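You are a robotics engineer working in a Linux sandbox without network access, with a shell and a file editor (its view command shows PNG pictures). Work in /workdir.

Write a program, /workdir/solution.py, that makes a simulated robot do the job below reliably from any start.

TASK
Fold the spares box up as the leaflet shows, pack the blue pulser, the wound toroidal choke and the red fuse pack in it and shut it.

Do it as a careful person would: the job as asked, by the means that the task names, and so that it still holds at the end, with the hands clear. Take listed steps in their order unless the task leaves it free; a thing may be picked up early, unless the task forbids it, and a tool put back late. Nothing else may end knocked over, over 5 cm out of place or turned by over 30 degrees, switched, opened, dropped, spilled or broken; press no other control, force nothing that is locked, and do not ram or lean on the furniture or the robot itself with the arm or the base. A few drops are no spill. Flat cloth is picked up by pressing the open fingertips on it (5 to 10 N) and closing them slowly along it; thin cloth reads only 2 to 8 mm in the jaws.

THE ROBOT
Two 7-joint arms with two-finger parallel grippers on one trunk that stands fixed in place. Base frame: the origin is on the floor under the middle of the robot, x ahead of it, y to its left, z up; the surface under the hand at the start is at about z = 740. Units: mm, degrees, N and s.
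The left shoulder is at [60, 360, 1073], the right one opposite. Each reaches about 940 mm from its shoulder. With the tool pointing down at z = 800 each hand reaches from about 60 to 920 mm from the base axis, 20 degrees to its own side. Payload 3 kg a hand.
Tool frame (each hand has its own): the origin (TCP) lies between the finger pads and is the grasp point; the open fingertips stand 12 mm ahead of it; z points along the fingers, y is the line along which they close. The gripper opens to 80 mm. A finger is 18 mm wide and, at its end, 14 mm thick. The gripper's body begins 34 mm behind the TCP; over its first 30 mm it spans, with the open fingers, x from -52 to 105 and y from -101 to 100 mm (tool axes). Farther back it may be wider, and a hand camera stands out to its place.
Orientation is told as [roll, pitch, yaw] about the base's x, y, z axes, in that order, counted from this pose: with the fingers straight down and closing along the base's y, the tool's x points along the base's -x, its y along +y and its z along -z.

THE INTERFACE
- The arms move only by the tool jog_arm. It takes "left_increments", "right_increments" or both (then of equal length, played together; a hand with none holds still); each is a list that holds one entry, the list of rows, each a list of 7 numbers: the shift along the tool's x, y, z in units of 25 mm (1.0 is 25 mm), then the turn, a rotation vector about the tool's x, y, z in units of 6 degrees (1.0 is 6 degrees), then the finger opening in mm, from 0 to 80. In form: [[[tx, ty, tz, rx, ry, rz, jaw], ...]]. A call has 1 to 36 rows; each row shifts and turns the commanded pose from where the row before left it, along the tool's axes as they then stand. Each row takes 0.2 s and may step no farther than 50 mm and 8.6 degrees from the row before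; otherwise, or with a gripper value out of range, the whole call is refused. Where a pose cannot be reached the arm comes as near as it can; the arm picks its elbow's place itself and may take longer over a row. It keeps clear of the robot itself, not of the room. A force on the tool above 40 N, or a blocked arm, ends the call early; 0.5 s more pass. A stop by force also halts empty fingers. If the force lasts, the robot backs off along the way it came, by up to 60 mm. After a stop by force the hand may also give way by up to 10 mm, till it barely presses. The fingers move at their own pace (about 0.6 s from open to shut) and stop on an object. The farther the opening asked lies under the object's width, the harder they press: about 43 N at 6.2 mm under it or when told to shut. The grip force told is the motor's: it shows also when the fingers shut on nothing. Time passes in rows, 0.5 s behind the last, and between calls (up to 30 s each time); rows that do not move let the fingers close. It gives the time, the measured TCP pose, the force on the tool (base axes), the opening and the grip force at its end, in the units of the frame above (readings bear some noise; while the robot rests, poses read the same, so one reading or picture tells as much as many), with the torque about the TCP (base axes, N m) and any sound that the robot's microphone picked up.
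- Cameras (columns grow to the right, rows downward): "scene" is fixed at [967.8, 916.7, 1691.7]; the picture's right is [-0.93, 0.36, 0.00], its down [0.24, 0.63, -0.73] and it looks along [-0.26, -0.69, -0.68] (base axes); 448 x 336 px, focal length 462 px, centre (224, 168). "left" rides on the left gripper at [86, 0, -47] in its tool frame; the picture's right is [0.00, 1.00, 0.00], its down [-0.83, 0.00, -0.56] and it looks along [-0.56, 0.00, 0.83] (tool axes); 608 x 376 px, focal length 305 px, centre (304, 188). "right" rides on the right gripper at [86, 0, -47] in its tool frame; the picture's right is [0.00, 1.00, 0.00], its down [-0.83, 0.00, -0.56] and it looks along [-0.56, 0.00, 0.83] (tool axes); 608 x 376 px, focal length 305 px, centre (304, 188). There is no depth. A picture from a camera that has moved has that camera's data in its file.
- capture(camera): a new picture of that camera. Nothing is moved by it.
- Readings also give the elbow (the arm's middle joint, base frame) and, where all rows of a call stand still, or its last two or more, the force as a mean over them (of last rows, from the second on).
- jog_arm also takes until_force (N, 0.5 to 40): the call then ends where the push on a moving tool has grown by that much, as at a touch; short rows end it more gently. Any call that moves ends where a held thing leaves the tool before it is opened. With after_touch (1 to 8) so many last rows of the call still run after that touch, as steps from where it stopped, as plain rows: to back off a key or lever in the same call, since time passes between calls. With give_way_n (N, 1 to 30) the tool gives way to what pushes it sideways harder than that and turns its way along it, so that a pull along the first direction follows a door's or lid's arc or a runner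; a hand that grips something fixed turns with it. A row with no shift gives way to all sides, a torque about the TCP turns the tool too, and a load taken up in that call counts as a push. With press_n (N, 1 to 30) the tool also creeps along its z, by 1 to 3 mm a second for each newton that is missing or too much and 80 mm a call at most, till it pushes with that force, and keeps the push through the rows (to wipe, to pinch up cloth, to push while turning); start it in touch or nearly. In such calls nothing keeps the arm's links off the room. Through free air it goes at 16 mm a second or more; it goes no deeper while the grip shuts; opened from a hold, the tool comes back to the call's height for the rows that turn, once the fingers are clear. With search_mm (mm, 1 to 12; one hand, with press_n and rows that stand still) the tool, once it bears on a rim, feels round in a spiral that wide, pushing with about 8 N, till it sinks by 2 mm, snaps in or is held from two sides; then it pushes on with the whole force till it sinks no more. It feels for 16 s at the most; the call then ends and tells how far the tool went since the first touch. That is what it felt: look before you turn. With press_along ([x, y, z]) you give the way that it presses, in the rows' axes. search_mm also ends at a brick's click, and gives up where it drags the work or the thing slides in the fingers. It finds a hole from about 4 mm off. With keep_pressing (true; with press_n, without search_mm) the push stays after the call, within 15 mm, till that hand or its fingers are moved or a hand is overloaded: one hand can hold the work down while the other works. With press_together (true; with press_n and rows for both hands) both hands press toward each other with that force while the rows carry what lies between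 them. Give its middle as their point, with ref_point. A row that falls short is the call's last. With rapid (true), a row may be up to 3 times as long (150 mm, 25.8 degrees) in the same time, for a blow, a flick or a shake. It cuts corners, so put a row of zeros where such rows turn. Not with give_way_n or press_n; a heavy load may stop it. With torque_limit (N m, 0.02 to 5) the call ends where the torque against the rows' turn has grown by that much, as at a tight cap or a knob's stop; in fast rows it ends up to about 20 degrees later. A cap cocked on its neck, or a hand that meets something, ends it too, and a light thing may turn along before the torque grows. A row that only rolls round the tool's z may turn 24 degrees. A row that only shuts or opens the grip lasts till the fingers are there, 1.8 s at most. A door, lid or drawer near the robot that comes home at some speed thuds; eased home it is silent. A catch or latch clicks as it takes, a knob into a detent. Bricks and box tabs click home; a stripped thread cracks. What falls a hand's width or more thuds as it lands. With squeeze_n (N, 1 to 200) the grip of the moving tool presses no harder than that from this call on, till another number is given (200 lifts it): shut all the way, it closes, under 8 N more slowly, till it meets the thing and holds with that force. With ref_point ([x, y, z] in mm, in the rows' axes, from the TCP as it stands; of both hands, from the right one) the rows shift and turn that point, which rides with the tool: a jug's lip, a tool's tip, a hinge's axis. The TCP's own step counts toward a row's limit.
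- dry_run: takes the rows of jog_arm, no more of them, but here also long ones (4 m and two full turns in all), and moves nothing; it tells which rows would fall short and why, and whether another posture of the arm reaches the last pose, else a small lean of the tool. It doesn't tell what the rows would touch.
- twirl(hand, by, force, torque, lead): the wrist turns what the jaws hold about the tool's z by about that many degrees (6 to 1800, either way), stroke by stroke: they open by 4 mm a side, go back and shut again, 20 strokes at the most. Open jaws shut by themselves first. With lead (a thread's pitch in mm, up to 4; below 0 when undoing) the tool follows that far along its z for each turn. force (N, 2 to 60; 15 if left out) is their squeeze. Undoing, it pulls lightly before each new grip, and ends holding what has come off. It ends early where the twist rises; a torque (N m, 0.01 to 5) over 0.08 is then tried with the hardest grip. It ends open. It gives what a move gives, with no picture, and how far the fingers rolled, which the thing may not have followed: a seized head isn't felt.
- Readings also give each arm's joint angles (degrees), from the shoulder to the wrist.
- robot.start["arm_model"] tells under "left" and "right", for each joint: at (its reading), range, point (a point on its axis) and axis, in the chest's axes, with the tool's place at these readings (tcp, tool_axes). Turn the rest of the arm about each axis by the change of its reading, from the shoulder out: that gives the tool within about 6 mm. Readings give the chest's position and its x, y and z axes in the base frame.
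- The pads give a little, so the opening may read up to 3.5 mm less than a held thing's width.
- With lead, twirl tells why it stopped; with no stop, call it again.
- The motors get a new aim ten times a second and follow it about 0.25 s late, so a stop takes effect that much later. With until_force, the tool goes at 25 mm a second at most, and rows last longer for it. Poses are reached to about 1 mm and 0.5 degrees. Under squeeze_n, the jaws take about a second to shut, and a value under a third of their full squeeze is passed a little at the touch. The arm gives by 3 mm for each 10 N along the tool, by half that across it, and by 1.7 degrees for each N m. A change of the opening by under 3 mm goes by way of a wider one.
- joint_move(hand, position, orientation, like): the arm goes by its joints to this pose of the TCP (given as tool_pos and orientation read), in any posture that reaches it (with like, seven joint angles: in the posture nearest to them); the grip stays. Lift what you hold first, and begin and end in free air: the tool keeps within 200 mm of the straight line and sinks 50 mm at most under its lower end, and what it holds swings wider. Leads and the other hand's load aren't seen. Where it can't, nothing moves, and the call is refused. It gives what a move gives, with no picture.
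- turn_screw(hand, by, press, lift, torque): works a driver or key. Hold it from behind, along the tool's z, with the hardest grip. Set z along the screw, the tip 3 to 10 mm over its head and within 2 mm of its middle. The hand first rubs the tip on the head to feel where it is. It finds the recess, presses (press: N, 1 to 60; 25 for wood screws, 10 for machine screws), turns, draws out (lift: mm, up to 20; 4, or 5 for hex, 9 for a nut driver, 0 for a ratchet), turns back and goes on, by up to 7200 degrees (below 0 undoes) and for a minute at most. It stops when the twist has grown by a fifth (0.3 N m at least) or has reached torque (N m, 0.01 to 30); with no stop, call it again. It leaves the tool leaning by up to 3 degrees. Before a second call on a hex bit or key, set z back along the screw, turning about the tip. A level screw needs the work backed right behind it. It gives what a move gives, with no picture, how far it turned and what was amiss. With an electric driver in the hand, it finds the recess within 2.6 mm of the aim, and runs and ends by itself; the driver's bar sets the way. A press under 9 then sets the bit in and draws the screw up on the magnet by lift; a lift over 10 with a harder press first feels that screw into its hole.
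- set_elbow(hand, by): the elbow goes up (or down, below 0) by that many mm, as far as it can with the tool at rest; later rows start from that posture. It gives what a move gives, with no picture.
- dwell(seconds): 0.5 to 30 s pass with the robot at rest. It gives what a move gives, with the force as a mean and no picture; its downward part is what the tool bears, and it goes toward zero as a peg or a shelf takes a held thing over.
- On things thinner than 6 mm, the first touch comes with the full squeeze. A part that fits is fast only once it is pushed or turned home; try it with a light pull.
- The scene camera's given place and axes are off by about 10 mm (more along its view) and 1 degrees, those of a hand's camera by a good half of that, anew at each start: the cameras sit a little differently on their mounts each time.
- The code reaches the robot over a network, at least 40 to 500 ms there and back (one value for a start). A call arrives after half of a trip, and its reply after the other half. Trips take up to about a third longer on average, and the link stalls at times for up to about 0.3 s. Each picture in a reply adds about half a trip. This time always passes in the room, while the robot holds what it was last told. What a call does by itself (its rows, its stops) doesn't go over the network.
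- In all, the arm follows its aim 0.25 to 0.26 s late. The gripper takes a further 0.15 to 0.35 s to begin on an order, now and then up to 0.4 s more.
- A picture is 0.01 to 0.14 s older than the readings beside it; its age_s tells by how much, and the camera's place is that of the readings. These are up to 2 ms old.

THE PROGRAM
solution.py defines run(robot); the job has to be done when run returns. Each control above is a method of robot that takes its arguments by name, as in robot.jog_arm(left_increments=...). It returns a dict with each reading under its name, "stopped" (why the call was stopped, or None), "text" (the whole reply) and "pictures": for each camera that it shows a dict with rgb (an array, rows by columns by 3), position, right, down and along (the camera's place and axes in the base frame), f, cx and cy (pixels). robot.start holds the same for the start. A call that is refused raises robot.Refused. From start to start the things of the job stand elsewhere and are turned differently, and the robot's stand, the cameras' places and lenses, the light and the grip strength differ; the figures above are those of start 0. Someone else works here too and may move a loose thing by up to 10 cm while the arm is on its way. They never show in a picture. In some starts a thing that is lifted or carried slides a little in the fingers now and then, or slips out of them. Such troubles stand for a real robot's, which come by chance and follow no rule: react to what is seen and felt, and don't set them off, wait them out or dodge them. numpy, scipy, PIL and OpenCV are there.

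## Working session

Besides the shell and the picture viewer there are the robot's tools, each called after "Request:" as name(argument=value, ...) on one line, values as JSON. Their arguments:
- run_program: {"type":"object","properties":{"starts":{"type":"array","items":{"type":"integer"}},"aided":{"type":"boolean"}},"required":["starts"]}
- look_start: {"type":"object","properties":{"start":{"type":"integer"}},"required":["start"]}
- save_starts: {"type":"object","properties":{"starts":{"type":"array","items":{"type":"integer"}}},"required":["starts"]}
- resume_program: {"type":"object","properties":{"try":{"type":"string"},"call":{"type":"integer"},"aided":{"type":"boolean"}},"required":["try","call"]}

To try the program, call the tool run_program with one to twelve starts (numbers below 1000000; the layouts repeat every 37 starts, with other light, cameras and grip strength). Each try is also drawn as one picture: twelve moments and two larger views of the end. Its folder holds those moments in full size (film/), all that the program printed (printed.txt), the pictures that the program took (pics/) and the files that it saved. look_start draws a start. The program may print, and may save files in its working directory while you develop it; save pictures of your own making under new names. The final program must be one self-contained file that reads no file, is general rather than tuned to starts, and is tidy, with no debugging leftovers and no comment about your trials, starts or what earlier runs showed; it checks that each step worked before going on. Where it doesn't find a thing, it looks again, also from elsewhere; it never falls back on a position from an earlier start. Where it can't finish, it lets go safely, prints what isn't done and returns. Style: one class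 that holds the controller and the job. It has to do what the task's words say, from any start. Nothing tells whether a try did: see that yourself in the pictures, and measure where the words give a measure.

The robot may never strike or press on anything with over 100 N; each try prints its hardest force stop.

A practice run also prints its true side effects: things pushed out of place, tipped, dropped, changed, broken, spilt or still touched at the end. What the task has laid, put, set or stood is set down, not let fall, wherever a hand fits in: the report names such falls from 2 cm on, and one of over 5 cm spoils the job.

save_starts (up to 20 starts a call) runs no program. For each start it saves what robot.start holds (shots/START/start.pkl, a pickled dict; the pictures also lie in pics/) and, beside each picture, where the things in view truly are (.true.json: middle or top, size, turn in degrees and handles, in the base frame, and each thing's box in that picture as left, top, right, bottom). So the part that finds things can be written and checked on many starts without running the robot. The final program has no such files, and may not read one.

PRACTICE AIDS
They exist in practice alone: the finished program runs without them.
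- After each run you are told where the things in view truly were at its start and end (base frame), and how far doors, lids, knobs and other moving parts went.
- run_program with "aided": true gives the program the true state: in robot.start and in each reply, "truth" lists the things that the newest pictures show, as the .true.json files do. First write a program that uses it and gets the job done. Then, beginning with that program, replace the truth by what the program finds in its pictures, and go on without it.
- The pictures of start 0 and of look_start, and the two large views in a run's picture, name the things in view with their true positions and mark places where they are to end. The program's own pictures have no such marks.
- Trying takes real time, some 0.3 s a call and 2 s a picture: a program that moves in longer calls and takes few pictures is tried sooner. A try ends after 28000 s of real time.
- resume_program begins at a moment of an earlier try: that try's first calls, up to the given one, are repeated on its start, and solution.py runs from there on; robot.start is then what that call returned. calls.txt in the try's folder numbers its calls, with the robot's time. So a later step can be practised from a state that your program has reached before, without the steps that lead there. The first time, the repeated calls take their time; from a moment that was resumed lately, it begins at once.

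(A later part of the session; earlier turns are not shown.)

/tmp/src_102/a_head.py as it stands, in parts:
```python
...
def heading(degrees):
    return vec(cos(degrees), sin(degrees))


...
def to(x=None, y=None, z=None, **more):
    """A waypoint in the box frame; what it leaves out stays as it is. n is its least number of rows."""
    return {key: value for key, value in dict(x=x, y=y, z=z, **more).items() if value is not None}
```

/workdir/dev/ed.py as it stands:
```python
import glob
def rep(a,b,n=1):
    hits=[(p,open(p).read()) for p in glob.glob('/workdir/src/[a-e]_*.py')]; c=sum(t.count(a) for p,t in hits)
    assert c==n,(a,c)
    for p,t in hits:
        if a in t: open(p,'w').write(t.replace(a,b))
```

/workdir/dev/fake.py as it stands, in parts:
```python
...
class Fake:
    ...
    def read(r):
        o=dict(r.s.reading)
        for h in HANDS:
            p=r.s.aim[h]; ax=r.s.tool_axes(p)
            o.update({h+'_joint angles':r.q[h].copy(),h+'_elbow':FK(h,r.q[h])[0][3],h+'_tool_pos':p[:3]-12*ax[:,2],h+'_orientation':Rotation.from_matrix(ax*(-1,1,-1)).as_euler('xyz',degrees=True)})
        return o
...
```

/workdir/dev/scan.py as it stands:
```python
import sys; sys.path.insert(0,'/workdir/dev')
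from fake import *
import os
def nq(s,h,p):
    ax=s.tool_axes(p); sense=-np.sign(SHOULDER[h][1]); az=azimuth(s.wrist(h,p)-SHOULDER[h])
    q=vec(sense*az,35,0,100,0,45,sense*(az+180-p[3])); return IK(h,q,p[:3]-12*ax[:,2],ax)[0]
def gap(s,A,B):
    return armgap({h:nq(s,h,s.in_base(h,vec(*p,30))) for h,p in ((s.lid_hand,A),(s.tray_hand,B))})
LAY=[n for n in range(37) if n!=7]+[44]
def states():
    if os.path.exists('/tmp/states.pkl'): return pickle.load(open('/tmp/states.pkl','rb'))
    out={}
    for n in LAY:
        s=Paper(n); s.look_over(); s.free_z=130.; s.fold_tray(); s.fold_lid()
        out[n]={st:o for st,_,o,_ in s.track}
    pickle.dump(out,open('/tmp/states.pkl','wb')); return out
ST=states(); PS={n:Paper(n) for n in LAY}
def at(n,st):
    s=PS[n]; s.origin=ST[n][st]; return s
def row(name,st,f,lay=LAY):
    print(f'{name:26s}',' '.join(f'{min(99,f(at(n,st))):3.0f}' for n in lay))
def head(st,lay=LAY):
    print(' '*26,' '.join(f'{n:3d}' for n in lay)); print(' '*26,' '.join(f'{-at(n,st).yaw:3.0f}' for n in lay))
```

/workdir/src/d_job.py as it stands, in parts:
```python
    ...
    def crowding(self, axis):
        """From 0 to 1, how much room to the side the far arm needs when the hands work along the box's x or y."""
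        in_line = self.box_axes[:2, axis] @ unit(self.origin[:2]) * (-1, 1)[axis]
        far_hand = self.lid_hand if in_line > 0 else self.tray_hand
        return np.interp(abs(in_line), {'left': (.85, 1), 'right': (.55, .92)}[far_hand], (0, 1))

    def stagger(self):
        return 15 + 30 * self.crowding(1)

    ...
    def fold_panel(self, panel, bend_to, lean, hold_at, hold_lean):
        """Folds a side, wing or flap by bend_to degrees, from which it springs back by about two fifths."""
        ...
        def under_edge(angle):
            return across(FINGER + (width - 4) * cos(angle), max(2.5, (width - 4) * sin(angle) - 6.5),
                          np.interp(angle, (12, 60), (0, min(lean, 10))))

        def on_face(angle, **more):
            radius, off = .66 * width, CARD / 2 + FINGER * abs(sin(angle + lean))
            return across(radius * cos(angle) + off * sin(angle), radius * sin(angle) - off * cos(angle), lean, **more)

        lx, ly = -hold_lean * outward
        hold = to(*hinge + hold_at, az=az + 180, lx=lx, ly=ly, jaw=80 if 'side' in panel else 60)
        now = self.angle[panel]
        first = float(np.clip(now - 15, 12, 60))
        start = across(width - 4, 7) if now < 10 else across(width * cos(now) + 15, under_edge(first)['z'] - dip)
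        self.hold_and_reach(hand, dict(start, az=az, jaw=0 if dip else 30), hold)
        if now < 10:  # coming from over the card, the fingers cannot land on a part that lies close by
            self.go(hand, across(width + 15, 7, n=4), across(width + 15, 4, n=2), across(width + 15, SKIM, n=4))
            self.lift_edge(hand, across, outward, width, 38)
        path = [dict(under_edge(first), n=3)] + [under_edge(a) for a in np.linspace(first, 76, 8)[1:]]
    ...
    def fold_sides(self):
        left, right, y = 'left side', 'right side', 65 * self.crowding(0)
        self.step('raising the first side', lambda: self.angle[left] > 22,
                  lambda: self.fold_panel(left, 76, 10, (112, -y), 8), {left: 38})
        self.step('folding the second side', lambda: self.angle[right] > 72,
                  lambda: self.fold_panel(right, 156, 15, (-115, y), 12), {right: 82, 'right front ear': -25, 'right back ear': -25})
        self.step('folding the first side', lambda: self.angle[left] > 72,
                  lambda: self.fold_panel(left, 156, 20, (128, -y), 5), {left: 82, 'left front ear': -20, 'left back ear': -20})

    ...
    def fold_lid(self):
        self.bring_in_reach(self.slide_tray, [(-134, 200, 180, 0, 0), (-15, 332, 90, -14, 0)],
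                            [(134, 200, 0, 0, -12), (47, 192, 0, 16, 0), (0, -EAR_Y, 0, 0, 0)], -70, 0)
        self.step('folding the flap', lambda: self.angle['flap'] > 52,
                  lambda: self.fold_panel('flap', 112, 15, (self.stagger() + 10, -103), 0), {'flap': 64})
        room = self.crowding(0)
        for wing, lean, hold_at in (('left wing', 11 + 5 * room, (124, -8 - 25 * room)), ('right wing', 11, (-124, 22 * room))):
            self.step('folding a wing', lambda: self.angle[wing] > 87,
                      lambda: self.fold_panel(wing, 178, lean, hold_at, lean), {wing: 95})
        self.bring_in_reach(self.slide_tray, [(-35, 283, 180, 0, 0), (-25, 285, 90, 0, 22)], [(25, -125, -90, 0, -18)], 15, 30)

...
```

```bash
cd /workdir && cat > /tmp/s1.py <<'P'
exec(open('/workdir/dev/scan.py').read())
lay=sorted(LAY,key=lambda n:PS[n].yaw); lay=lay[:9]+lay[9:28:3]+lay[28:]
head('F',lay)
def flap(wx=-15,sw=-14,dx=0,hy=172,hl=0,hly=0):
    return lambda s:min(gap(s,(wx,y,z,90,sw,l),(s.stagger()-5+dx,hy,3,270,hl,hly)) for y,z,l in((325,3,0),(310,25,0),(290,35,10),(272,28,15)))
row('diag7','F',flap(hl=7,hly=-7),lay)
def lw(s,wy=25,hy=-8,wl=0,hl=0,lean=None):
    r=s.crowding(0); L=11+5*r
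    return min(gap(s,(-77-d,200+wy*r,z,180,-l*L,wl),(47,200+hy,3,0,L,hl)) for d,z,l in((50,3,0),(35,25,0),(15,35,.9),(-5,28,1),(-26,6,1)))
def rw(s,hl=0):
    r=s.crowding(0)
    return min(gap(s,(-47,200+22*r,3,180,-11,hl),(77+d,200,z,0,l*11,-12)) for d,z,l in((50,3,0),(35,25,0),(15,35,.9),(-5,28,1),(-26,6,1)))
row('crowd0','LW',lambda s:10*s.crowding(0),lay);row('crowd1','LW',lambda s:10*s.crowding(1),lay)
row('lw','LW',lw,lay); row('lw wl+10','LW',lambda s:lw(s,wl=10),lay);row('lw wl-10','LW',lambda s:lw(s,wl=-10),lay); row('lw hy-30','LW',lambda s:lw(s,hy=-30),lay); row('lw hy+25','LW',lambda s:lw(s,hy=25),lay)
row('rw','RW',rw,lay)
def side(s,sd,hx,hl,lean,full,k=1):
    r=s.crowding(0); y=-sd*30*r*k; hy=y+sd*65*r*k; out=[]
    for d,z,l in ((58,3,0),(42,30,0),(22,40,10))+((-5,32,lean),(-27,16,lean))*full:
        W=(sd*(81.5+d),y,z,90-90*sd,sd*l,0); H=(sd*(81.5-hx),hy,3,90+90*sd,-sd*hl,0)
        out.append(gap(s,*((W,H) if sd<0 else (H,W))))
    return min(out)
row('crowd0','LSra',lambda s:10*s.crowding(0),lay)
row('LSra','LSra',lambda s:side(s,-1,112,8,10,0),lay)
row('LSra 16','LSra',lambda s:side(s,-1,112,16,10,0),lay)
row('RSfo','RSfo',lambda s:side(s,1,115,12,15,1),lay)
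row('RSfo l20','RSfo',lambda s:side(s,1,115,12,20,1),lay)
row('LSfo','LSfo',lambda s:side(s,-1,128,5,20,1),lay)
P
python3 /tmp/s1.py
```

```text
                            20  15  19  44   1   4  10  25  26  13  21  16  31   3  18   8   0   9  34  17  11  32  29  35  27
                           112 110 102 102  91  90  86  80  80  77  72  69  66  59  48  43  38  36  32  24  19  16  15 -68 -84
diag7                       28  26  10  23   9  13  12  17  14  15  15  12  10  12   9  18   9   9   4   4  -4  -6  -8  38  30
crowd0                       0   0   0   0   0   0   0   0   0   0   0   0   0   0   0   6   8   8   9  10  10  10  10   0   0
crowd1                      10  10  10  10  10  10  10   7   9   8   6   0   0   3   0   0   0   0   0   0   0   0   0  10  10
lw                          -3 -10 -15 -10 -17 -18 -16 -13 -17 -14  -9   7  10  -3   6  36  36  36  34  33  22  19  15  17   0
lw wl+10                   -18 -17   6 -14   5  -2  -0 -14  -9 -12 -17 -15 -17 -20 -24   7  19  16  31  39  41  39  36  15  11
lw wl-10                    28  26  -6  27 -10  -0   4  19  11  20  29  14  20  21  12  17  19  19  19  18   3   1  -6  33  21
lw hy-30                    -7 -14  -6 -12  -7 -12 -10 -16 -14 -14 -12  -0   4 -10  -1  38  47  47  44  43  30  28  25   8  -5
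lw hy+25                    13   4 -15   3 -17 -13 -11   1  -8  -2   6  19  24   3   9  22  26  27  24  23   8   7   0  33  18
rw                          -8 -16  25  -7  13   5   9 -13  -3  -7 -12  -7  -0 -15  -9  15  25  26  25  21   5   2  -0 -18 -12
crowd0                       0   0   0   0   0   0   0   0   0   0   0   0   0   0   0   3   4   5   7   8  10  10  10   0   0
LSra                        23  23  26  24  19  21  22  22  19  19  22  38  48  27  15  19  15  16  13  13   6  -2   1  21  28
LSra 16                     41  42  27  36  27  26  26  36  28  31  39  43  45  51  42  32  32  31  29  28  25  20  24  26  35
RSfo                        18  16 -15  10 -14 -11  -8  10  -1   4  14  26  28  29  23  16  16  16  14  14  12   5   9 -10  -7
RSfo l20                    35  34  -9  27  -7  -1   1  27  12  19  31  33  32  41  31  29  30  30  29  28  21  16  18  -8  -5
LSfo                        -3  -4  16  -2   7   2   3  -3  -3  -6  -4  16  33   3  -9  25  20  21  19  19  10   3   6  28  25
```

```bash
cd /workdir && python3 - <<'P'
exec(open('/workdir/dev/ed.py').read())
rep("""        lx, ly = -hold_lean * outward
        hold = to(*hinge + hold_at, az=az + 180, lx=lx, ly=ly, jaw=80 if 'side' in panel else 60)""",
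"""        hold_az = az + (225 if panel == 'flap' else 180)
        lx, ly = hold_lean * heading(hold_az)
        hold = to(*hinge + hold_at, az=hold_az, lx=lx, ly=ly, jaw=80 if 'side' in panel else 60)""")
rep("self.fold_panel(left, 76, 10, (112, -y), 8)","self.fold_panel(left, 76, 10, (112, -y), 14)")
rep("self.fold_panel('flap', 112, 15, (self.stagger() + 10, -103), 0)","self.fold_panel('flap', 112, 15, (40 + 15 * self.crowding(1), -103), 11)")
P
cat > /tmp/s1.py <<'P'
exec(open('/workdir/dev/scan.py').read())
lay=sorted(LAY,key=lambda n:PS[n].yaw)
head('F',lay)
def flap(x0,x1,hy=172,L=11,az=315):
    return lambda s:min(gap(s,(-15,y,z,90,-14,l),(x0+x1*s.crowding(1),hy,3,az,*L*heading(az))) for y,z,l in((325,3,0),(310,25,0),(290,35,10),(272,28,15)))
row('25+15','F',flap(25,15),lay);row('40','F',flap(40,0),lay);row('25+15 hy165','F',flap(25,15,165),lay)
P
python3 /tmp/s1.py; dev/PP 2>&1 | sed 's/|.*//' | grep -o '^[0-9]* \|F:[a-zA-Z]-[0-9]*\|LSra:[a-zA-Z]-[0-9]*\|FWra:[a-zA-Z]-[0-9]*' | paste -sd' '
```

```text
                            20  15  19  44   1   4  10  25  26  13  30  28  21  14  23  16  33   5  31  22  24   3   6  12  18  36   2   8   0   9  34  17  11  32  29  35  27
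                           112 110 102 102  91  90  86  80  80  77  77  75  72  71  70  69  67  66  66  65  62  59  58  55  48  45  43  43  38  36  32  24  19  16  15 -68 -84
25+15                       32  30  15  27  14  18  17  24  20  21  20  23  24  26  26  29  26  27  27  26  22  26  27  25  26  28  20  19  12  12   8  10   1  -2  -0  38  32
40                          32  30  15  27  15  18  17  28  20  23  21  27  29  34  33  43  36  37  41  38  26  35  40  37  40  28  33  21  15  15  14  16   6   5   8  38  32
25+15 hy165                 35  33  19  30  19  22  21  28  24  25  24  27  27  29  29  32  29  30  30  29  25  29  30  28  29  34  23  26  18  18  14  15   6   3   4  40  34
0  1  F:R-6 2  3  4  5  6  8  9  10  11  12  13  14  15  16  17  18  19  F:R-6 20  21  22  23  24  25  F:R-4 26  27  28  29  30  31  32  33  34  35  36  44 
```

```bash
cd /workdir && python3 - <<'P'
exec(open('/workdir/dev/ed.py').read())
rep("(40 + 15 * self.crowding(1), -103), 11)","(53, -103), 11)")
P
dev/mk 's.run()' Logged
```

```text
(no output)
```

Request:
run_program(starts=[112,115,121,125,130,136,138,146,140,126,118,122], aided=true)

```text
start 112: the program ran to its end; ended at 629 s after 284 calls; force stops 0; side effects: none; picture: runs/103_start112/film.png
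truly, at the start (base frame, mm): spares box middle [553.0, 31.0, 741.0], turned -91.0 degrees; blue pulser middle [772.0, -183.0, 750.0], turned 91.0 degrees; spares box inside top [555.0, 31.0, 743.0], turned -91.0 degrees; wound toroidal choke middle [447.0, -240.0, 750.0], turned -167.0 degrees; red fuse pack middle [642.0, -201.0, 750.0], turned 151.0 degrees; leaflet middle [588.0, -381.0, 873.0], turned 179.0 degrees; spares box left back ear middle [658.0, 134.0, 741.0], turned to 0.0 degrees (shut 90.0, open 0.0); spares box left lid wing middle [759.0, 122.0, 741.0], turned to 0.0 degrees (shut 90.0, open 0.0); spares box back wall middle [656.0, 28.0, 741.0], turned to -0.0 degrees (shut 90.0, open 0.0); spares box left side middle [555.0, 136.0, 741.0], turned to -0.0 degrees (shut 90.0, open 0.0); spares box lid middle [754.0, 26.0, 741.0], turned to 0.0 degrees (shut 90.0, open 0.0); spares box lid flap middle [848.0, 24.0, 741.0], turned to 0.0 degrees (shut 90.0, open 0.0); spares box right back ear middle [654.0, -77.0, 741.0], turned to 0.0 degrees (shut 90.0, open 0.0); spares box right lid wing middle [755.0, -69.0, 741.0], turned to 0.0 degrees (shut 90.0, open 0.0); spares box left front ear middle [450.0, 138.0, 741.0], turned to -0.0 degrees (shut 90.0, open 0.0); spares box right side middle [551.0, -75.0, 741.0], turned to 0.0 degrees (shut 90.0, open 0.0)
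truly, at the end (base frame, mm): spares box wall top middle [325.0, 34.0, 790.0], turned to 83.5 degrees (shut 90.0, open 0.0); spares box lid middle [407.0, 35.0, 789.0], turned to 92.2 degrees (shut 90.0, open 0.0); spares box lid flap middle [333.0, 34.0, 768.0], turned to 87.7 degrees (shut 90.0, open 0.0); spares box inner wall middle [329.0, 34.0, 767.0], turned to 95.6 degrees (shut 90.0, open 0.0); spares box front wall middle [322.0, 34.0, 766.0], turned to 89.4 degrees (shut 90.0, open 0.0); spares box back wall middle [481.0, 36.0, 766.0], turned to 88.4 degrees (shut 90.0, open 0.0); spares box right lid wing middle [405.0, -39.0, 770.0], turned to 98.7 degrees (shut 90.0, open 0.0); spares box right side middle [402.0, -47.0, 766.0], turned to 89.7 degrees (shut 90.0, open 0.0); spares box left lid wing middle [403.0, 109.0, 770.0], turned to 98.7 degrees (shut 90.0, open 0.0); spares box left side middle [400.0, 117.0, 766.0], turned to 89.3 degrees (shut 90.0, open 0.0); small toroid middle [940.0, 47.0, 757.0], turned 178.0 degrees
truly, parts that move: spares box left back ear turns from 90 (shut) to 0 (open) degrees: 0 at the start, -53.6 to 90.7 on the way, 89.5 at the end; spares box left lid wing turns from 90 (shut) to 0 (open) degrees: 0 at the start, 0 to 172 on the way, 98.7 at the end; spares box back wall turns from 90 (shut) to 0 (open) degrees: -0 at the start, -1 to 90.5 on the way, 88.4 at the end; spares box left side turns from 90 (shut) to 0 (open) degrees: -0 at the start, -0 to 153.5 on the way, 89.3 at the end; spares box lid turns from 90 (shut) to 0 (open) degrees: 0 at the start, -0.2 to 92.2 on the way, 92.2 at the end; spares box lid flap turns from 90 (shut) to 0 (open) degrees: 0 at the start, 0 to 121.6 on the way, 87.7 at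 the end; spares box right back ear turns from 90 (shut) to 0 (open) degrees: 0 at the start, -56.1 to 91.9 on the way, 89.5 at the end; spares box right lid wing turns from 90 (shut) to 0 (open) degrees: 0 at the start, 0 to 172 on the way, 98.7 at the end

start 115: the program ran to its end; ended at 688 s after 329 calls; force stops 1, the hardest at 40 N; side effects: none; picture: runs/103_start115/film.png
truly, at the start (base frame, mm): spares box middle [505.0, -14.0, 741.0], turned -90.0 degrees; blue pulser middle [556.0, -195.0, 750.0], turned -71.0 degrees; spares box inside top [507.0, -14.0, 743.0], turned -90.0 degrees; wound toroidal choke middle [652.0, -195.0, 750.0], turned 15.0 degrees; red fuse pack middle [365.0, -227.0, 750.0], turned -136.0 degrees; spares box left back ear middle [609.0, 91.0, 741.0], turned to 0.0 degrees (shut 90.0, open 0.0); spares box left side middle [506.0, 91.0, 741.0], turned to 0.0 degrees (shut 90.0, open 0.0); leaflet middle [515.0, -394.0, 873.0], turned 176.0 degrees; spares box left lid wing middle [710.0, 80.0, 741.0], turned to 0.0 degrees (shut 90.0, open 0.0); spares box back wall middle [609.0, -15.0, 741.0], turned to -0.0 degrees (shut 90.0, open 0.0); spares box lid middle [707.0, -16.0, 741.0], turned to 0.0 degrees (shut 90.0, open 0.0); spares box left front ear middle [401.0, 92.0, 741.0], turned to -0.0 degrees (shut 90.0, open 0.0); spares box front wall middle [402.0, -14.0, 741.0], turned to -0.0 degrees (shut 90.0, open 0.0); spares box right back ear middle [607.0, -120.0, 741.0], turned to 0.0 degrees (shut 90.0, open 0.0); spares box wall top middle [375.0, -13.0, 741.0], turned to -0.0 degrees (shut 90.0, open 0.0); spares box lid flap middle [800.0, -16.0, 741.0], turned to 0.0 degrees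 (shut 90.0, open 0.0)
truly, at the end (base frame, mm): spares box middle [404.0, -23.0, 741.0], turned -84.0 degrees; spares box wall top middle [328.0, -31.0, 790.0], turned to 83.1 degrees (shut 90.0, open 0.0); spares box lid flap middle [337.0, -30.0, 770.0], turned to 87.0 degrees (shut 90.0, open 0.0); spares box lid middle [411.0, -23.0, 789.0], turned to 92.6 degrees (shut 90.0, open 0.0); spares box inner wall middle [332.0, -31.0, 767.0], turned to 96.0 degrees (shut 90.0, open 0.0); spares box front wall middle [325.0, -31.0, 766.0], turned to 89.4 degrees (shut 90.0, open 0.0); spares box back wall middle [484.0, -15.0, 766.0], turned to 87.4 degrees (shut 90.0, open 0.0); spares box right lid wing middle [416.0, -97.0, 771.0], turned to 98.5 degrees (shut 90.0, open 0.0); spares box right side middle [412.0, -104.0, 766.0], turned to 90.4 degrees (shut 90.0, open 0.0); spares box left lid wing middle [400.0, 51.0, 771.0], turned to 98.5 degrees (shut 90.0, open 0.0); spares box left side middle [396.0, 58.0, 766.0], turned to 89.2 degrees (shut 90.0, open 0.0); leaflet middle [515.0, -394.0, 873.0], turned 176.0 degrees
truly, parts that move: spares box left back ear turns from 90 (shut) to 0 (open) degrees: 0 at the start, -59.1 to 92.4 on the way, 89.5 at the end; spares box left side turns from 90 (shut) to 0 (open) degrees: 0 at the start, 0 to 155.1 on the way, 89.2 at the end; spares box left lid wing turns from 90 (shut) to 0 (open) degrees: 0 at the start, 0 to 172 on the way, 98.5 at the end; spares box back wall turns from 90 (shut) to 0 (open) degrees: -0 at the start, -1.1 to 90.5 on the way, 87.4 at the end; spares box lid turns from 90 (shut) to 0 (open) degrees: 0 at the start, -0.5 to 92.6 on the way, 92.6 at the end; spares box left front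 ear turns from 90 (shut) to 0 (open) degrees: -0 at the start, -59.2 to 91.8 on the way, 89.6 at the end; spares box front wall turns from 90 (shut) to 0 (open) degrees: -0 at the start, -0.2 to 90.7 on the way, 89.4 at the end; spares box right back ear turns from 90 (shut) to 0 (open) degrees: 0 at the start, -56.3 to 93.7 on the way, 89.4 at the end

start 121: the program ran to its end; ended at 696 s after 332 calls; force stops 0; side effects: none; picture: runs/103_start121/film.png
truly, at the start (base frame, mm): spares box middle [465.0, 26.0, 741.0], turned -86.0 degrees; blue pulser middle [803.0, -145.0, 750.0], turned -136.0 degrees; spares box inside top [467.0, 26.0, 743.0], turned -86.0 degrees; wound toroidal choke middle [828.0, -264.0, 750.0], turned 25.0 degrees; red fuse pack middle [582.0, -162.0, 750.0], turned 170.0 degrees; leaflet middle [517.0, -382.0, 873.0], turned 180.0 degrees; spares box left side middle [459.0, 131.0, 741.0], turned to 0.0 degrees (shut 90.0, open 0.0); spares box left back ear middle [561.0, 138.0, 741.0], turned to 0.0 degrees (shut 90.0, open 0.0); spares box back wall middle [569.0, 32.0, 741.0], turned to -0.0 degrees (shut 90.0, open 0.0); spares box front wall middle [362.0, 19.0, 741.0], turned to -0.0 degrees (shut 90.0, open 0.0); spares box left front ear middle [354.0, 124.0, 741.0], turned to -0.0 degrees (shut 90.0, open 0.0); spares box wall top middle [335.0, 17.0, 741.0], turned to -0.0 degrees (shut 90.0, open 0.0); spares box right side middle [472.0, -80.0, 741.0], turned to 0.0 degrees (shut 90.0, open 0.0); spares box right back ear middle [575.0, -73.0, 741.0], turned to 0.0 degrees (shut 90.0, open 0.0); spares box inner wall middle [308.0, 16.0, 741.0], turned to 0.0 degrees (shut 90.0,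 open 0.0); spares box lid middle [666.0, 39.0, 741.0], turned to 0.0 degrees (shut 90.0, open 0.0)
truly, at the end (base frame, mm): spares box wall top middle [316.0, 13.0, 790.0], turned to 85.5 degrees (shut 90.0, open 0.0); spares box lid middle [399.0, 20.0, 789.0], turned to 93.0 degrees (shut 90.0, open 0.0); spares box lid flap middle [324.0, 13.0, 769.0], turned to 86.7 degrees (shut 90.0, open 0.0); spares box inner wall middle [320.0, 13.0, 766.0], turned to 93.6 degrees (shut 90.0, open 0.0); spares box front wall middle [313.0, 12.0, 766.0], turned to 89.4 degrees (shut 90.0, open 0.0); spares box back wall middle [472.0, 27.0, 766.0], turned to 87.4 degrees (shut 90.0, open 0.0); spares box right lid wing middle [403.0, -54.0, 771.0], turned to 98.4 degrees (shut 90.0, open 0.0); spares box right side middle [399.0, -61.0, 766.0], turned to 90.5 degrees (shut 90.0, open 0.0); spares box left lid wing middle [389.0, 94.0, 771.0], turned to 98.8 degrees (shut 90.0, open 0.0); spares box left side middle [384.0, 101.0, 766.0], turned to 89.3 degrees (shut 90.0, open 0.0); leaflet middle [517.0, -382.0, 873.0], turned 180.0 degrees; small toroid middle [922.0, 45.0, 757.0], turned 180.0 degrees
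truly, parts that move: spares box left side turns from 90 (shut) to 0 (open) degrees: 0 at the start, 0 to 152.9 on the way, 89.3 at the end; spares box left back ear turns from 90 (shut) to 0 (open) degrees: 0 at the start, -51.8 to 93.2 on the way, 89.4 at the end; spares box back wall turns from 90 (shut) to 0 (open) degrees: -0 at the start, -1.2 to 90.5 on the way, 87.4 at the end; spares box front wall turns from 90 (shut) to 0 (open) degrees: -0 at the start, -0.3 to 90.7 on the way, 89.4 at the end; spares box left front ear turns from 90 (shut) to 0 (open) degrees: -0 at the start, -51.8 to 90.4 on the way, 89.6 at the end; spares box wall top turns from 90 (shut) to 0 (open) degrees: -0 at the start, -0 to 89.7 on the way, 85.5 at the end; spares box right side turns from 90 (shut) to 0 (open) degrees: 0 at the start, 0 to 154.8 on the way, 90.5 at the end; spares box right back ear turns from 90 (shut) to 0 (open) degrees: 0 at the start, -58.3 to 93.5 on the way, 89.4 at the end

start 125: the program ran to its end; ended at 730 s after 298 calls; force stops 3, the hardest at 40 N; side effects: none; picture: runs/103_start125/film.png
truly, at the start (base frame, mm): spares box middle [489.0, -16.0, 741.0], turned -71.0 degrees; blue pulser middle [856.0, -173.0, 750.0], turned 107.0 degrees; spares box inside top [491.0, -16.0, 743.0], turned -71.0 degrees; wound toroidal choke middle [654.0, -154.0, 750.0], turned -127.0 degrees; red fuse pack middle [476.0, -209.0, 750.0], turned 5.0 degrees; leaflet middle [644.0, -399.0, 873.0], turned 172.0 degrees; spares box left front ear middle [356.0, 49.0, 741.0], turned to -0.0 degrees (shut 90.0, open 0.0); spares box left side middle [455.0, 84.0, 741.0], turned to 0.0 degrees (shut 90.0, open 0.0);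 spares box front wall middle [392.0, -50.0, 741.0], turned to -0.0 degrees (shut 90.0, open 0.0); spares box wall top middle [366.0, -59.0, 741.0], turned to -0.0 degrees (shut 90.0, open 0.0); spares box inner wall middle [340.0, -68.0, 741.0], turned to -0.0 degrees (shut 90.0, open 0.0); spares box left back ear middle [552.0, 117.0, 741.0], turned to 0.0 degrees (shut 90.0, open 0.0); spares box right front ear middle [424.0, -150.0, 741.0], turned to -0.0 degrees (shut 90.0, open 0.0); spares box back wall middle [587.0, 17.0, 741.0], turned to -0.0 degrees (shut 90.0, open 0.0); spares box right side middle [524.0, -116.0, 741.0], turned to 0.0 degrees (shut 90.0, open 0.0); spares box right back ear middle [621.0, -83.0, 741.0], turned to 0.0 degrees (shut 90.0, open 0.0)
truly, at the end (base frame, mm): spares box wall top middle [387.0, -64.0, 790.0], turned to 87.8 degrees (shut 90.0, open 0.0); spares box front wall middle [384.0, -66.0, 766.0], turned to 89.4 degrees (shut 90.0, open 0.0); spares box lid flap middle [395.0, -61.0, 767.0], turned to 86.2 degrees (shut 90.0, open 0.0); spares box inner wall middle [391.0, -63.0, 766.0], turned to 91.4 degrees (shut 90.0, open 0.0); spares box lid middle [464.0, -34.0, 788.0], turned to 93.5 degrees (shut 90.0, open 0.0); spares box right lid wing middle [489.0, -104.0, 770.0], turned to 98.8 degrees (shut 90.0, open 0.0); spares box right side middle [487.0, -113.0, 766.0], turned to 90.7 degrees (shut 90.0, open 0.0); spares box left lid wing middle [435.0, 34.0, 770.0], turned to 99.1 degrees (shut 90.0, open 0.0); spares box left side middle [428.0, 39.0, 766.0], turned to 89.6 degrees (shut 90.0, open 0.0); spares box back wall middle [533.0, -8.0, 766.0], turned to 87.5 degrees (shut 90.0, open 0.0); leaflet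 middle [644.0, -399.0, 873.0], turned 172.0 degrees
truly, parts that move: spares box left front ear turns from 90 (shut) to 0 (open) degrees: -0 at the start, -56.9 to 90.2 on the way, 89.6 at the end; spares box left side turns from 90 (shut) to 0 (open) degrees: 0 at the start, 0 to 154.4 on the way, 89.6 at the end; spares box front wall turns from 90 (shut) to 0 (open) degrees: -0 at the start, -0.2 to 90.7 on the way, 89.4 at the end; spares box wall top turns from 90 (shut) to 0 (open) degrees: -0 at the start, -0 to 93.3 on the way, 87.8 at the end; spares box inner wall turns from 90 (shut) to 0 (open) degrees: -0 at the start, -0 to 134.3 on the way, 91.4 at the end; spares box left back ear turns from 90 (shut) to 0 (open) degrees: 0 at the start, -56.9 to 94.8 on the way, 89.4 at the end; spares box right front ear turns from 90 (shut) to 0 (open) degrees: -0 at the start, -61.3 to 93.6 on the way, 89.6 at the end; spares box back wall turns from 90 (shut) to 0 (open) degrees: -0 at the start, -1 to 90.5 on the way, 87.5 at the end

start 130: the program ran to its end; ended at 763 s after 303 calls; force stops 1, the hardest at 40 N; side effects: none; picture: runs/103_start130/film.png
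truly, at the start (base frame, mm): spares box middle [517.0, -79.0, 741.0], turned -102.0 degrees; blue pulser middle [907.0, -283.0, 750.0], turned -36.0 degrees; spares box inside top [518.0, -80.0, 743.0], turned -102.0 degrees; wound toroidal choke middle [746.0, -296.0, 750.0], turned -26.0 degrees; red fuse pack middle [328.0, -269.0, 750.0], turned 66.0 degrees; spares box left front ear middle [437.0, 46.0, 741.0], turned to -0.0 degrees (shut 90.0, open 0.0); spares box left side middle [539.0, 24.0, 741.0], turned to -0.0 degrees (shut 90.0, open 0.0); spares box front wall middle [416.0, -57.0, 741.0], turned to -0.0 degrees (shut 90.0, open 0.0); spares box wall top middle [389.0, -51.0, 741.0], turned to -0.0 degrees (shut 90.0, open 0.0); spares box inner wall middle [363.0, -46.0, 741.0], turned to 0.0 degrees (shut 90.0, open 0.0); spares box left back ear middle [639.0, 2.0, 741.0], turned to 0.0 degrees (shut 90.0, open 0.0); leaflet middle [541.0, -489.0, 873.0], turned -173.0 degrees; spares box back wall middle [618.0, -101.0, 741.0], turned to -0.0 degrees (shut 90.0, open 0.0); spares box right front ear middle [392.0, -160.0, 741.0], turned to -0.0 degrees (shut 90.0, open 0.0); spares box right side middle [494.0, -182.0, 741.0], turned to 0.0 degrees (shut 90.0, open 0.0); spares box left lid wing middle [737.0, -29.0, 741.0], turned to 0.0 degrees (shut 90.0, open 0.0)
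truly, at the end (base frame, mm): spares box middle [329.0, -39.0, 741.0], turned -100.0 degrees; spares box wall top middle [254.0, -26.0, 790.0], turned to 82.6 degrees (shut 90.0, open 0.0); spares box lid middle [336.0, -40.0, 789.0], turned to 92.6 degrees (shut 90.0, open 0.0); spares box lid flap middle [262.0, -27.0, 770.0], turned to 87.0 degrees (shut 90.0, open 0.0); spares box inner wall middle [258.0, -27.0, 767.0], turned to 96.5 degrees (shut 90.0, open 0.0); spares box front wall middle [251.0, -25.0, 766.0], turned to 89.4 degrees (shut 90.0, open 0.0); spares box right lid wing middle [320.0, -113.0, 771.0], turned to 98.9 degrees (shut 90.0, open 0.0); spares box right side middle [315.0, -119.0, 766.0], turned to 90.2 degrees (shut 90.0, open 0.0); spares box back wall middle [408.0, -53.0, 766.0], turned to 87.4 degrees (shut 90.0, open 0.0); spares box left lid wing middle [346.0, 33.0, 771.0], turned to 98.9 degrees (shut 90.0, open 0.0); spares box left side middle [343.0, 41.0, 766.0], turned to 89.7 degrees (shut 90.0, open 0.0)
truly, parts that move: spares box left front ear turns from 90 (shut) to 0 (open) degrees: -0 at the start, -59.1 to 90.5 on the way, 89.6 at the end; spares box left side turns from 90 (shut) to 0 (open) degrees: -0 at the start, -0 to 155 on the way, 89.7 at the end; spares box front wall turns from 90 (shut) to 0 (open) degrees: -0 at the start, -0.2 to 90.7 on the way, 89.4 at the end; spares box wall top turns from 90 (shut) to 0 (open) degrees: -0 at the start, -0 to 89.1 on the way, 82.6 at the end; spares box inner wall turns from 90 (shut) to 0 (open) degrees: 0 at the start, 0 to 135 on the way, 96.5 at the end; spares box left back ear turns from 90 (shut) to 0 (open) degrees: 0 at the start, -59 to 91.3 on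 the way, 89.4 at the end; spares box back wall turns from 90 (shut) to 0 (open) degrees: -0 at the start, -0.8 to 90.5 on the way, 87.4 at the end; spares box right front ear turns from 90 (shut) to 0 (open) degrees: -0 at the start, -59.6 to 92.1 on the way, 89.6 at the end

start 136: the program ran to its end; ended at 603 s after 269 calls; force stops 2, the hardest at 42 N; side effects: none; picture: runs/103_start136/film.png
truly, at the start (base frame, mm): spares box middle [541.0, -37.0, 741.0], turned -80.0 degrees; blue pulser middle [769.0, -202.0, 750.0], turned -125.0 degrees; spares box inside top [542.0, -37.0, 743.0], turned -80.0 degrees; wound toroidal choke middle [679.0, -194.0, 750.0], turned -137.0 degrees; red fuse pack middle [263.0, -281.0, 750.0], turned -46.0 degrees; leaflet middle [531.0, -386.0, 873.0], turned 176.0 degrees; spares box left side middle [523.0, 67.0, 741.0], turned to 0.0 degrees (shut 90.0, open 0.0); spares box left front ear middle [420.0, 50.0, 741.0], turned to -0.0 degrees (shut 90.0, open 0.0); spares box left back ear middle [624.0, 84.0, 741.0], turned to 0.0 degrees (shut 90.0, open 0.0); spares box front wall middle [439.0, -54.0, 741.0], turned to -0.0 degrees (shut 90.0, open 0.0); spares box right front ear middle [455.0, -159.0, 741.0], turned to -0.0 degrees (shut 90.0, open 0.0); spares box back wall middle [642.0, -20.0, 741.0], turned to -0.0 degrees (shut 90.0, open 0.0); spares box wall top middle [412.0, -59.0, 741.0], turned to -0.0 degrees (shut 90.0, open 0.0); spares box left lid wing middle [726.0, 91.0, 741.0], turned to 0.0 degrees (shut 90.0, open 0.0); spares box inner wall middle [385.0, -63.0, 741.0], turned to 0.0 degrees (shut 90.0, open 0.0); spares box right side middle [558.0,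 -141.0, 741.0], turned to 0.0 degrees (shut 90.0, open 0.0)
truly, at the end (base frame, mm): spares box middle [405.0, -72.0, 741.0], turned -80.0 degrees; blue pulser middle [386.0, -98.0, 753.0], turned -170.0 degrees; spares box inside top [406.0, -72.0, 743.0], turned -80.0 degrees; wound toroidal choke middle [698.0, -181.0, 759.0], turned 49.0 degrees; red fuse pack middle [263.0, -281.0, 750.0], turned -46.0 degrees; spares box wall top middle [330.0, -86.0, 790.0], turned to 83.2 degrees (shut 90.0, open 0.0); spares box inner wall middle [333.0, -85.0, 767.0], turned to 95.9 degrees (shut 90.0, open 0.0); spares box front wall middle [326.0, -86.0, 766.0], turned to 89.4 degrees (shut 90.0, open 0.0); spares box right side middle [419.0, -152.0, 766.0], turned to 90.3 degrees (shut 90.0, open 0.0); spares box left side middle [390.0, 8.0, 766.0], turned to 88.9 degrees (shut 90.0, open 0.0); spares box right back ear middle [490.0, -112.0, 765.0], turned to 86.6 degrees (shut 90.0, open 0.0); spares box left back ear middle [472.0, -4.0, 766.0], turned to 84.3 degrees (shut 90.0, open 0.0); spares box back wall middle [503.0, -55.0, 753.0], turned to 29.1 degrees (shut 90.0, open 0.0); spares box right lid wing middle [595.0, -114.0, 818.0], turned to 99.3 degrees (shut 90.0, open 0.0); spares box left lid wing middle [569.0, 32.0, 818.0], turned to 98.8 degrees (shut 90.0, open 0.0); spares box lid middle [588.0, -40.0, 801.0], turned to -0.3 degrees (shut 90.0, open 0.0)
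truly, parts that move: spares box left side turns from 90 (shut) to 0 (open) degrees: 0 at the start, 0 to 153 on the way, 88.9 at the end; spares box left front ear turns from 90 (shut) to 0 (open) degrees: -0 at the start, -51.9 to 90.4 on the way, 89.6 at the end; spares box left back ear turns from 90 (shut) to 0 (open) degrees: 0 at the start, -51.9 to 93.2 on the way, 84.3 at the end; spares box front wall turns from 90 (shut) to 0 (open) degrees: -0 at the start, -0.2 to 90.6 on the way, 89.4 at the end; spares box right front ear turns from 90 (shut) to 0 (open) degrees: -0 at the start, -58.7 to 90.2 on the way, 89.6 at the end; spares box back wall turns from 90 (shut) to 0 (open) degrees: -0 at the start, -0.8 to 90.3 on the way, 29.1 at the end; spares box wall top turns from 90 (shut) to 0 (open) degrees: -0 at the start, -0 to 89.7 on the way, 83.2 at the end; spares box left lid wing turns from 90 (shut) to 0 (open) degrees: 0 at the start, 0 to 172 on the way, 98.8 at the end

start 138: the program ran to its end; ended at 710 s after 317 calls; force stops 0; side effects: none; picture: runs/103_start138/film.png
truly, at the start (base frame, mm): spares box middle [665.0, 42.0, 741.0], turned 84.0 degrees; blue pulser middle [840.0, -138.0, 750.0], turned -149.0 degrees; spares box inside top [663.0, 42.0, 743.0], turned 84.0 degrees; wound toroidal choke middle [603.0, -203.0, 750.0], turned 163.0 degrees; red fuse pack middle [482.0, -178.0, 750.0], turned 94.0 degrees; spares box right back ear middle [574.0, 158.0, 741.0], turned to 0.0 degrees (shut 90.0, open 0.0); spares box right side middle [676.0, 147.0, 741.0], turned to -0.0 degrees (shut 90.0, open 0.0); leaflet middle [721.0, -375.0, 873.0], turned 177.0 degrees; spares box back wall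 middle [562.0, 53.0, 741.0], turned to -0.0 degrees (shut 90.0, open 0.0); spares box right lid wing middle [472.0, 159.0, 741.0], turned to 0.0 degrees (shut 90.0, open 0.0); spares box right front ear middle [781.0, 135.0, 741.0], turned to -0.0 degrees (shut 90.0, open 0.0); spares box lid middle [465.0, 64.0, 741.0], turned to -0.0 degrees (shut 90.0, open 0.0); spares box front wall middle [767.0, 30.0, 741.0], turned to -0.0 degrees (shut 90.0, open 0.0); spares box left back ear middle [551.0, -52.0, 741.0], turned to 0.0 degrees (shut 90.0, open 0.0); spares box wall top middle [795.0, 27.0, 741.0], turned to -0.0 degrees (shut 90.0, open 0.0); spares box left side middle [653.0, -63.0, 741.0], turned to -0.0 degrees (shut 90.0, open 0.0)
truly, at the end (base frame, mm): spares box middle [568.0, 59.0, 741.0], turned 82.0 degrees; blue pulser middle [583.0, 35.0, 753.0], turned -9.0 degrees; spares box inside top [566.0, 59.0, 743.0], turned 82.0 degrees; wound toroidal choke middle [523.0, 38.0, 753.0], turned -99.0 degrees; red fuse pack middle [560.0, 98.0, 753.0], turned 81.0 degrees; spares box lid flap middle [321.0, 95.0, 853.0], turned to 66.2 degrees (shut 90.0, open 0.0); spares box right lid wing middle [399.0, 158.0, 813.0], turned to 99.0 degrees (shut 90.0, open 0.0); spares box lid middle [382.0, 86.0, 796.0], turned to 11.5 degrees (shut 90.0, open 0.0); spares box left lid wing middle [378.0, 11.0, 813.0], turned to 98.3 degrees (shut 90.0, open 0.0); spares box wall top middle [643.0, 48.0, 790.0], turned to 82.1 degrees (shut 90.0, open 0.0); spares box front wall middle [646.0, 47.0, 766.0], turned to 89.5 degrees (shut 90.0, open 0.0); spares box inner wall middle [639.0, 48.0, 767.0], turned to 97.0 degrees (shut 90.0, open 0.0); spares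 box left side middle [556.0, -22.0, 766.0], turned to 89.7 degrees (shut 90.0, open 0.0); spares box back wall middle [467.0, 73.0, 750.0], turned to 19.6 degrees (shut 90.0, open 0.0); spares box right back ear middle [498.0, 125.0, 766.0], turned to 83.7 degrees (shut 90.0, open 0.0); spares box right side middle [579.0, 140.0, 766.0], turned to 89.0 degrees (shut 90.0, open 0.0)
truly, parts that move: spares box right back ear turns from 90 (shut) to 0 (open) degrees: 0 at the start, -49.1 to 88.3 on the way, 83.7 at the end; spares box right side turns from 90 (shut) to 0 (open) degrees: -0 at the start, -0 to 152.2 on the way, 89 at the end; spares box back wall turns from 90 (shut) to 0 (open) degrees: -0 at the start, -1.3 to 19.6 on the way, 19.6 at the end; spares box right lid wing turns from 90 (shut) to 0 (open) degrees: 0 at the start, -0.7 to 172 on the way, 99 at the end; spares box right front ear turns from 90 (shut) to 0 (open) degrees: -0 at the start, -49.2 to 95 on the way, 89.6 at the end; spares box lid turns from 90 (shut) to 0 (open) degrees: -0 at the start, -0.4 to 37 on the way, 11.5 at the end; spares box front wall turns from 90 (shut) to 0 (open) degrees: -0 at the start, -0.2 to 90.6 on the way, 89.5 at the end; spares box left back ear turns from 90 (shut) to 0 (open) degrees: 0 at the start, -58.6 to 91.5 on the way, 85.4 at the end

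start 146: the program ran to its end; ended at 633 s after 275 calls; force stops 1, the hardest at 40 N; side effects: kit choke was dropped, not set down; wound toroidal choke was let fall 6 cm into its place; picture: runs/103_start146/film.png
truly, at the start (base frame, mm): spares box middle [564.0, -86.0, 741.0], turned 68.0 degrees; blue pulser middle [800.0, -240.0, 750.0], turned -124.0 degrees; spares box inside top [562.0, -85.0, 743.0], turned 68.0 degrees; wound toroidal choke middle [384.0, -225.0, 750.0], turned -16.0 degrees; red fuse pack middle [494.0, -259.0, 750.0], turned 123.0 degrees; spares box right side middle [604.0, 12.0, 741.0], turned to 0.0 degrees (shut 90.0, open 0.0); spares box right back ear middle [509.0, 51.0, 741.0], turned to 0.0 degrees (shut 90.0, open 0.0); leaflet middle [556.0, -417.0, 873.0], turned -176.0 degrees; spares box back wall middle [468.0, -47.0, 741.0], turned to -0.0 degrees (shut 90.0, open 0.0); spares box right front ear middle [701.0, -28.0, 741.0], turned to -0.0 degrees (shut 90.0, open 0.0); spares box right lid wing middle [411.0, 80.0, 741.0], turned to 0.0 degrees (shut 90.0, open 0.0); spares box front wall middle [659.0, -125.0, 741.0], turned to -0.0 degrees (shut 90.0, open 0.0); spares box lid middle [378.0, -9.0, 741.0], turned to 0.0 degrees (shut 90.0, open 0.0); spares box wall top middle [685.0, -136.0, 741.0], turned to -0.0 degrees (shut 90.0, open 0.0); spares box left side middle [523.0, -184.0, 741.0], turned to -0.0 degrees (shut 90.0, open 0.0); spares box left back ear middle [429.0, -144.0, 741.0], turned to 0.0 degrees (shut 90.0, open 0.0)
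truly, at the end (base frame, mm): spares box middle [640.0, -114.0, 741.0], turned 67.0 degrees; blue pulser middle [662.0, -142.0, 753.0], turned -23.0 degrees; spares box inside top [638.0, -113.0, 743.0], turned 67.0 degrees; red fuse pack middle [494.0, -259.0, 750.0], turned 123.0 degrees; spares box wall top middle [710.0, -143.0, 790.0], turned to 86.5 degrees (shut 90.0, open 0.0); spares box inner wall middle [706.0, -142.0, 766.0], turned to 92.6 degrees (shut 90.0, open 0.0); spares box front wall middle [713.0, -145.0, 766.0], turned to 89.4 degrees (shut 90.0, open 0.0); spares box left side middle [608.0, -189.0, 766.0], turned to 91.2 degrees (shut 90.0, open 0.0); spares box right side middle [672.0, -38.0, 766.0], turned to 89.1 degrees (shut 90.0, open 0.0); spares box left front ear middle [690.0, -191.0, 765.0], turned to 89.6 degrees (shut 90.0, open 0.0); spares box left back ear middle [547.0, -133.0, 765.0], turned to 85.2 degrees (shut 90.0, open 0.0); spares box right back ear middle [589.0, -33.0, 766.0], turned to 84.6 degrees (shut 90.0, open 0.0); spares box back wall middle [546.0, -74.0, 749.0], turned to 17.0 degrees (shut 90.0, open 0.0); spares box left lid wing middle [443.0, -111.0, 810.0], turned to 98.7 degrees (shut 90.0, open 0.0); spares box right lid wing middle [501.0, 25.0, 810.0], turned to 98.9 degrees (shut 90.0, open 0.0); spares box lid middle [466.0, -41.0, 793.0], turned to 13.4 degrees (shut 90.0, open 0.0)
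truly, parts that move: spares box right side turns from 90 (shut) to 0 (open) degrees: 0 at the start, 0 to 150.9 on the way, 89.1 at the end; spares box right back ear turns from 90 (shut) to 0 (open) degrees: 0 at the start, -43.8 to 90.2 on the way, 84.6 at the end; spares box back wall turns from 90 (shut) to 0 (open) degrees: -0 at the start, -1.3 to 17.8 on the way, 17 at the end; spares box right front ear turns from 90 (shut) to 0 (open) degrees: -0 at the start, -43.8 to 91.5 on the way, 89.6 at the end; spares box right lid wing turns from 90 (shut) to 0 (open) degrees: 0 at the start, 0 to 172 on the way, 98.9 at the end; spares box front wall turns from 90 (shut) to 0 (open) degrees: -0 at the start, -0.2 to 90.6 on the way, 89.4 at the end; spares box lid turns from 90 (shut) to 0 (open) degrees: 0 at the start, -0.4 to 46.8 on the way, 13.4 at the end; spares box wall top turns from 90 (shut) to 0 (open) degrees: -0 at the start, -0 to 90.1 on the way, 86.5 at the end

start 140: the program ran to its end; ended at 828 s after 317 calls; force stops 1, the hardest at 40 N; side effects: none; picture: runs/103_start140/film.png
truly, at the start (base frame, mm): spares box middle [605.0, 81.0, 741.0], turned -15.0 degrees; blue pulser middle [843.0, 30.0, 750.0], turned -132.0 degrees; spares box inside top [605.0, 82.0, 743.0], turned -15.0 degrees; wound toroidal choke middle [772.0, -35.0, 750.0], turned -105.0 degrees; red fuse pack middle [463.0, -132.0, 750.0], turned -49.0 degrees; spares box left back ear middle [529.0, 207.0, 741.0], turned to 0.0 degrees (shut 90.0, open 0.0); spares box left lid wing middle [564.0, 302.0, 741.0], turned to 0.0 degrees (shut 90.0, open 0.0); spares box back wall middle [631.0, 181.0, 741.0], turned to -0.0 degrees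 (shut 90.0, open 0.0); spares box lid middle [655.0, 275.0, 741.0], turned to -0.0 degrees (shut 90.0, open 0.0); spares box left side middle [502.0, 107.0, 741.0], turned to 0.0 degrees (shut 90.0, open 0.0); spares box lid flap middle [679.0, 366.0, 741.0], turned to 0.0 degrees (shut 90.0, open 0.0); spares box right lid wing middle [748.0, 254.0, 741.0], turned to 0.0 degrees (shut 90.0, open 0.0); spares box right back ear middle [733.0, 153.0, 741.0], turned to 0.0 degrees (shut 90.0, open 0.0); spares box right side middle [707.0, 54.0, 741.0], turned to -0.0 degrees (shut 90.0, open 0.0); spares box left front ear middle [476.0, 6.0, 741.0], turned to -0.0 degrees (shut 90.0, open 0.0); spares box inner wall middle [565.0, -72.0, 741.0], turned to 0.0 degrees (shut 90.0, open 0.0)
truly, at the end (base frame, mm): spares box wall top middle [550.0, -158.0, 790.0], turned to 82.1 degrees (shut 90.0, open 0.0); spares box lid middle [575.0, -79.0, 789.0], turned to 93.0 degrees (shut 90.0, open 0.0); spares box lid flap middle [553.0, -150.0, 769.0], turned to 86.6 degrees (shut 90.0, open 0.0); spares box inner wall middle [551.0, -154.0, 767.0], turned to 96.9 degrees (shut 90.0, open 0.0); spares box front wall middle [549.0, -161.0, 766.0], turned to 89.5 degrees (shut 90.0, open 0.0); spares box back wall middle [597.0, -9.0, 766.0], turned to 87.4 degrees (shut 90.0, open 0.0); spares box right lid wing middle [645.0, -104.0, 771.0], turned to 98.1 degrees (shut 90.0, open 0.0); spares box right side middle [651.0, -110.0, 766.0], turned to 89.6 degrees (shut 90.0, open 0.0); spares box left lid wing middle [504.0, -59.0, 771.0], turned to 98.5 degrees (shut 90.0, open 0.0); spares box left side middle [495.0, -61.0, 766.0], turned to 89.3 degrees (shut 90.0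, open 0.0); leaflet middle [833.0, -201.0, 873.0], turned -138.0 degrees
truly, parts that move: spares box left back ear turns from 90 (shut) to 0 (open) degrees: 0 at the start, -27.9 to 90.7 on the way, 89.5 at the end; spares box left lid wing turns from 90 (shut) to 0 (open) degrees: 0 at the start, 0 to 172 on the way, 98.5 at the end; spares box back wall turns from 90 (shut) to 0 (open) degrees: -0 at the start, -0.9 to 90.5 on the way, 87.4 at the end; spares box lid turns from 90 (shut) to 0 (open) degrees: -0 at the start, -0.3 to 93 on the way, 93 at the end; spares box left side turns from 90 (shut) to 0 (open) degrees: 0 at the start, -0.1 to 146.9 on the way, 89.3 at the end; spares box lid flap turns from 90 (shut) to 0 (open) degrees: 0 at the start, 0 to 119.6 on the way, 86.6 at the end; spares box right lid wing turns from 90 (shut) to 0 (open) degrees: 0 at the start, 0 to 170.8 on the way, 98.1 at the end; spares box right back ear turns from 90 (shut) to 0 (open) degrees: 0 at the start, -31.1 to 94.2 on the way, 89.4 at the end

start 126: the program ran to its end; ended at 588 s after 282 calls; force stops 0; side effects: none; picture: runs/103_start126/film.png
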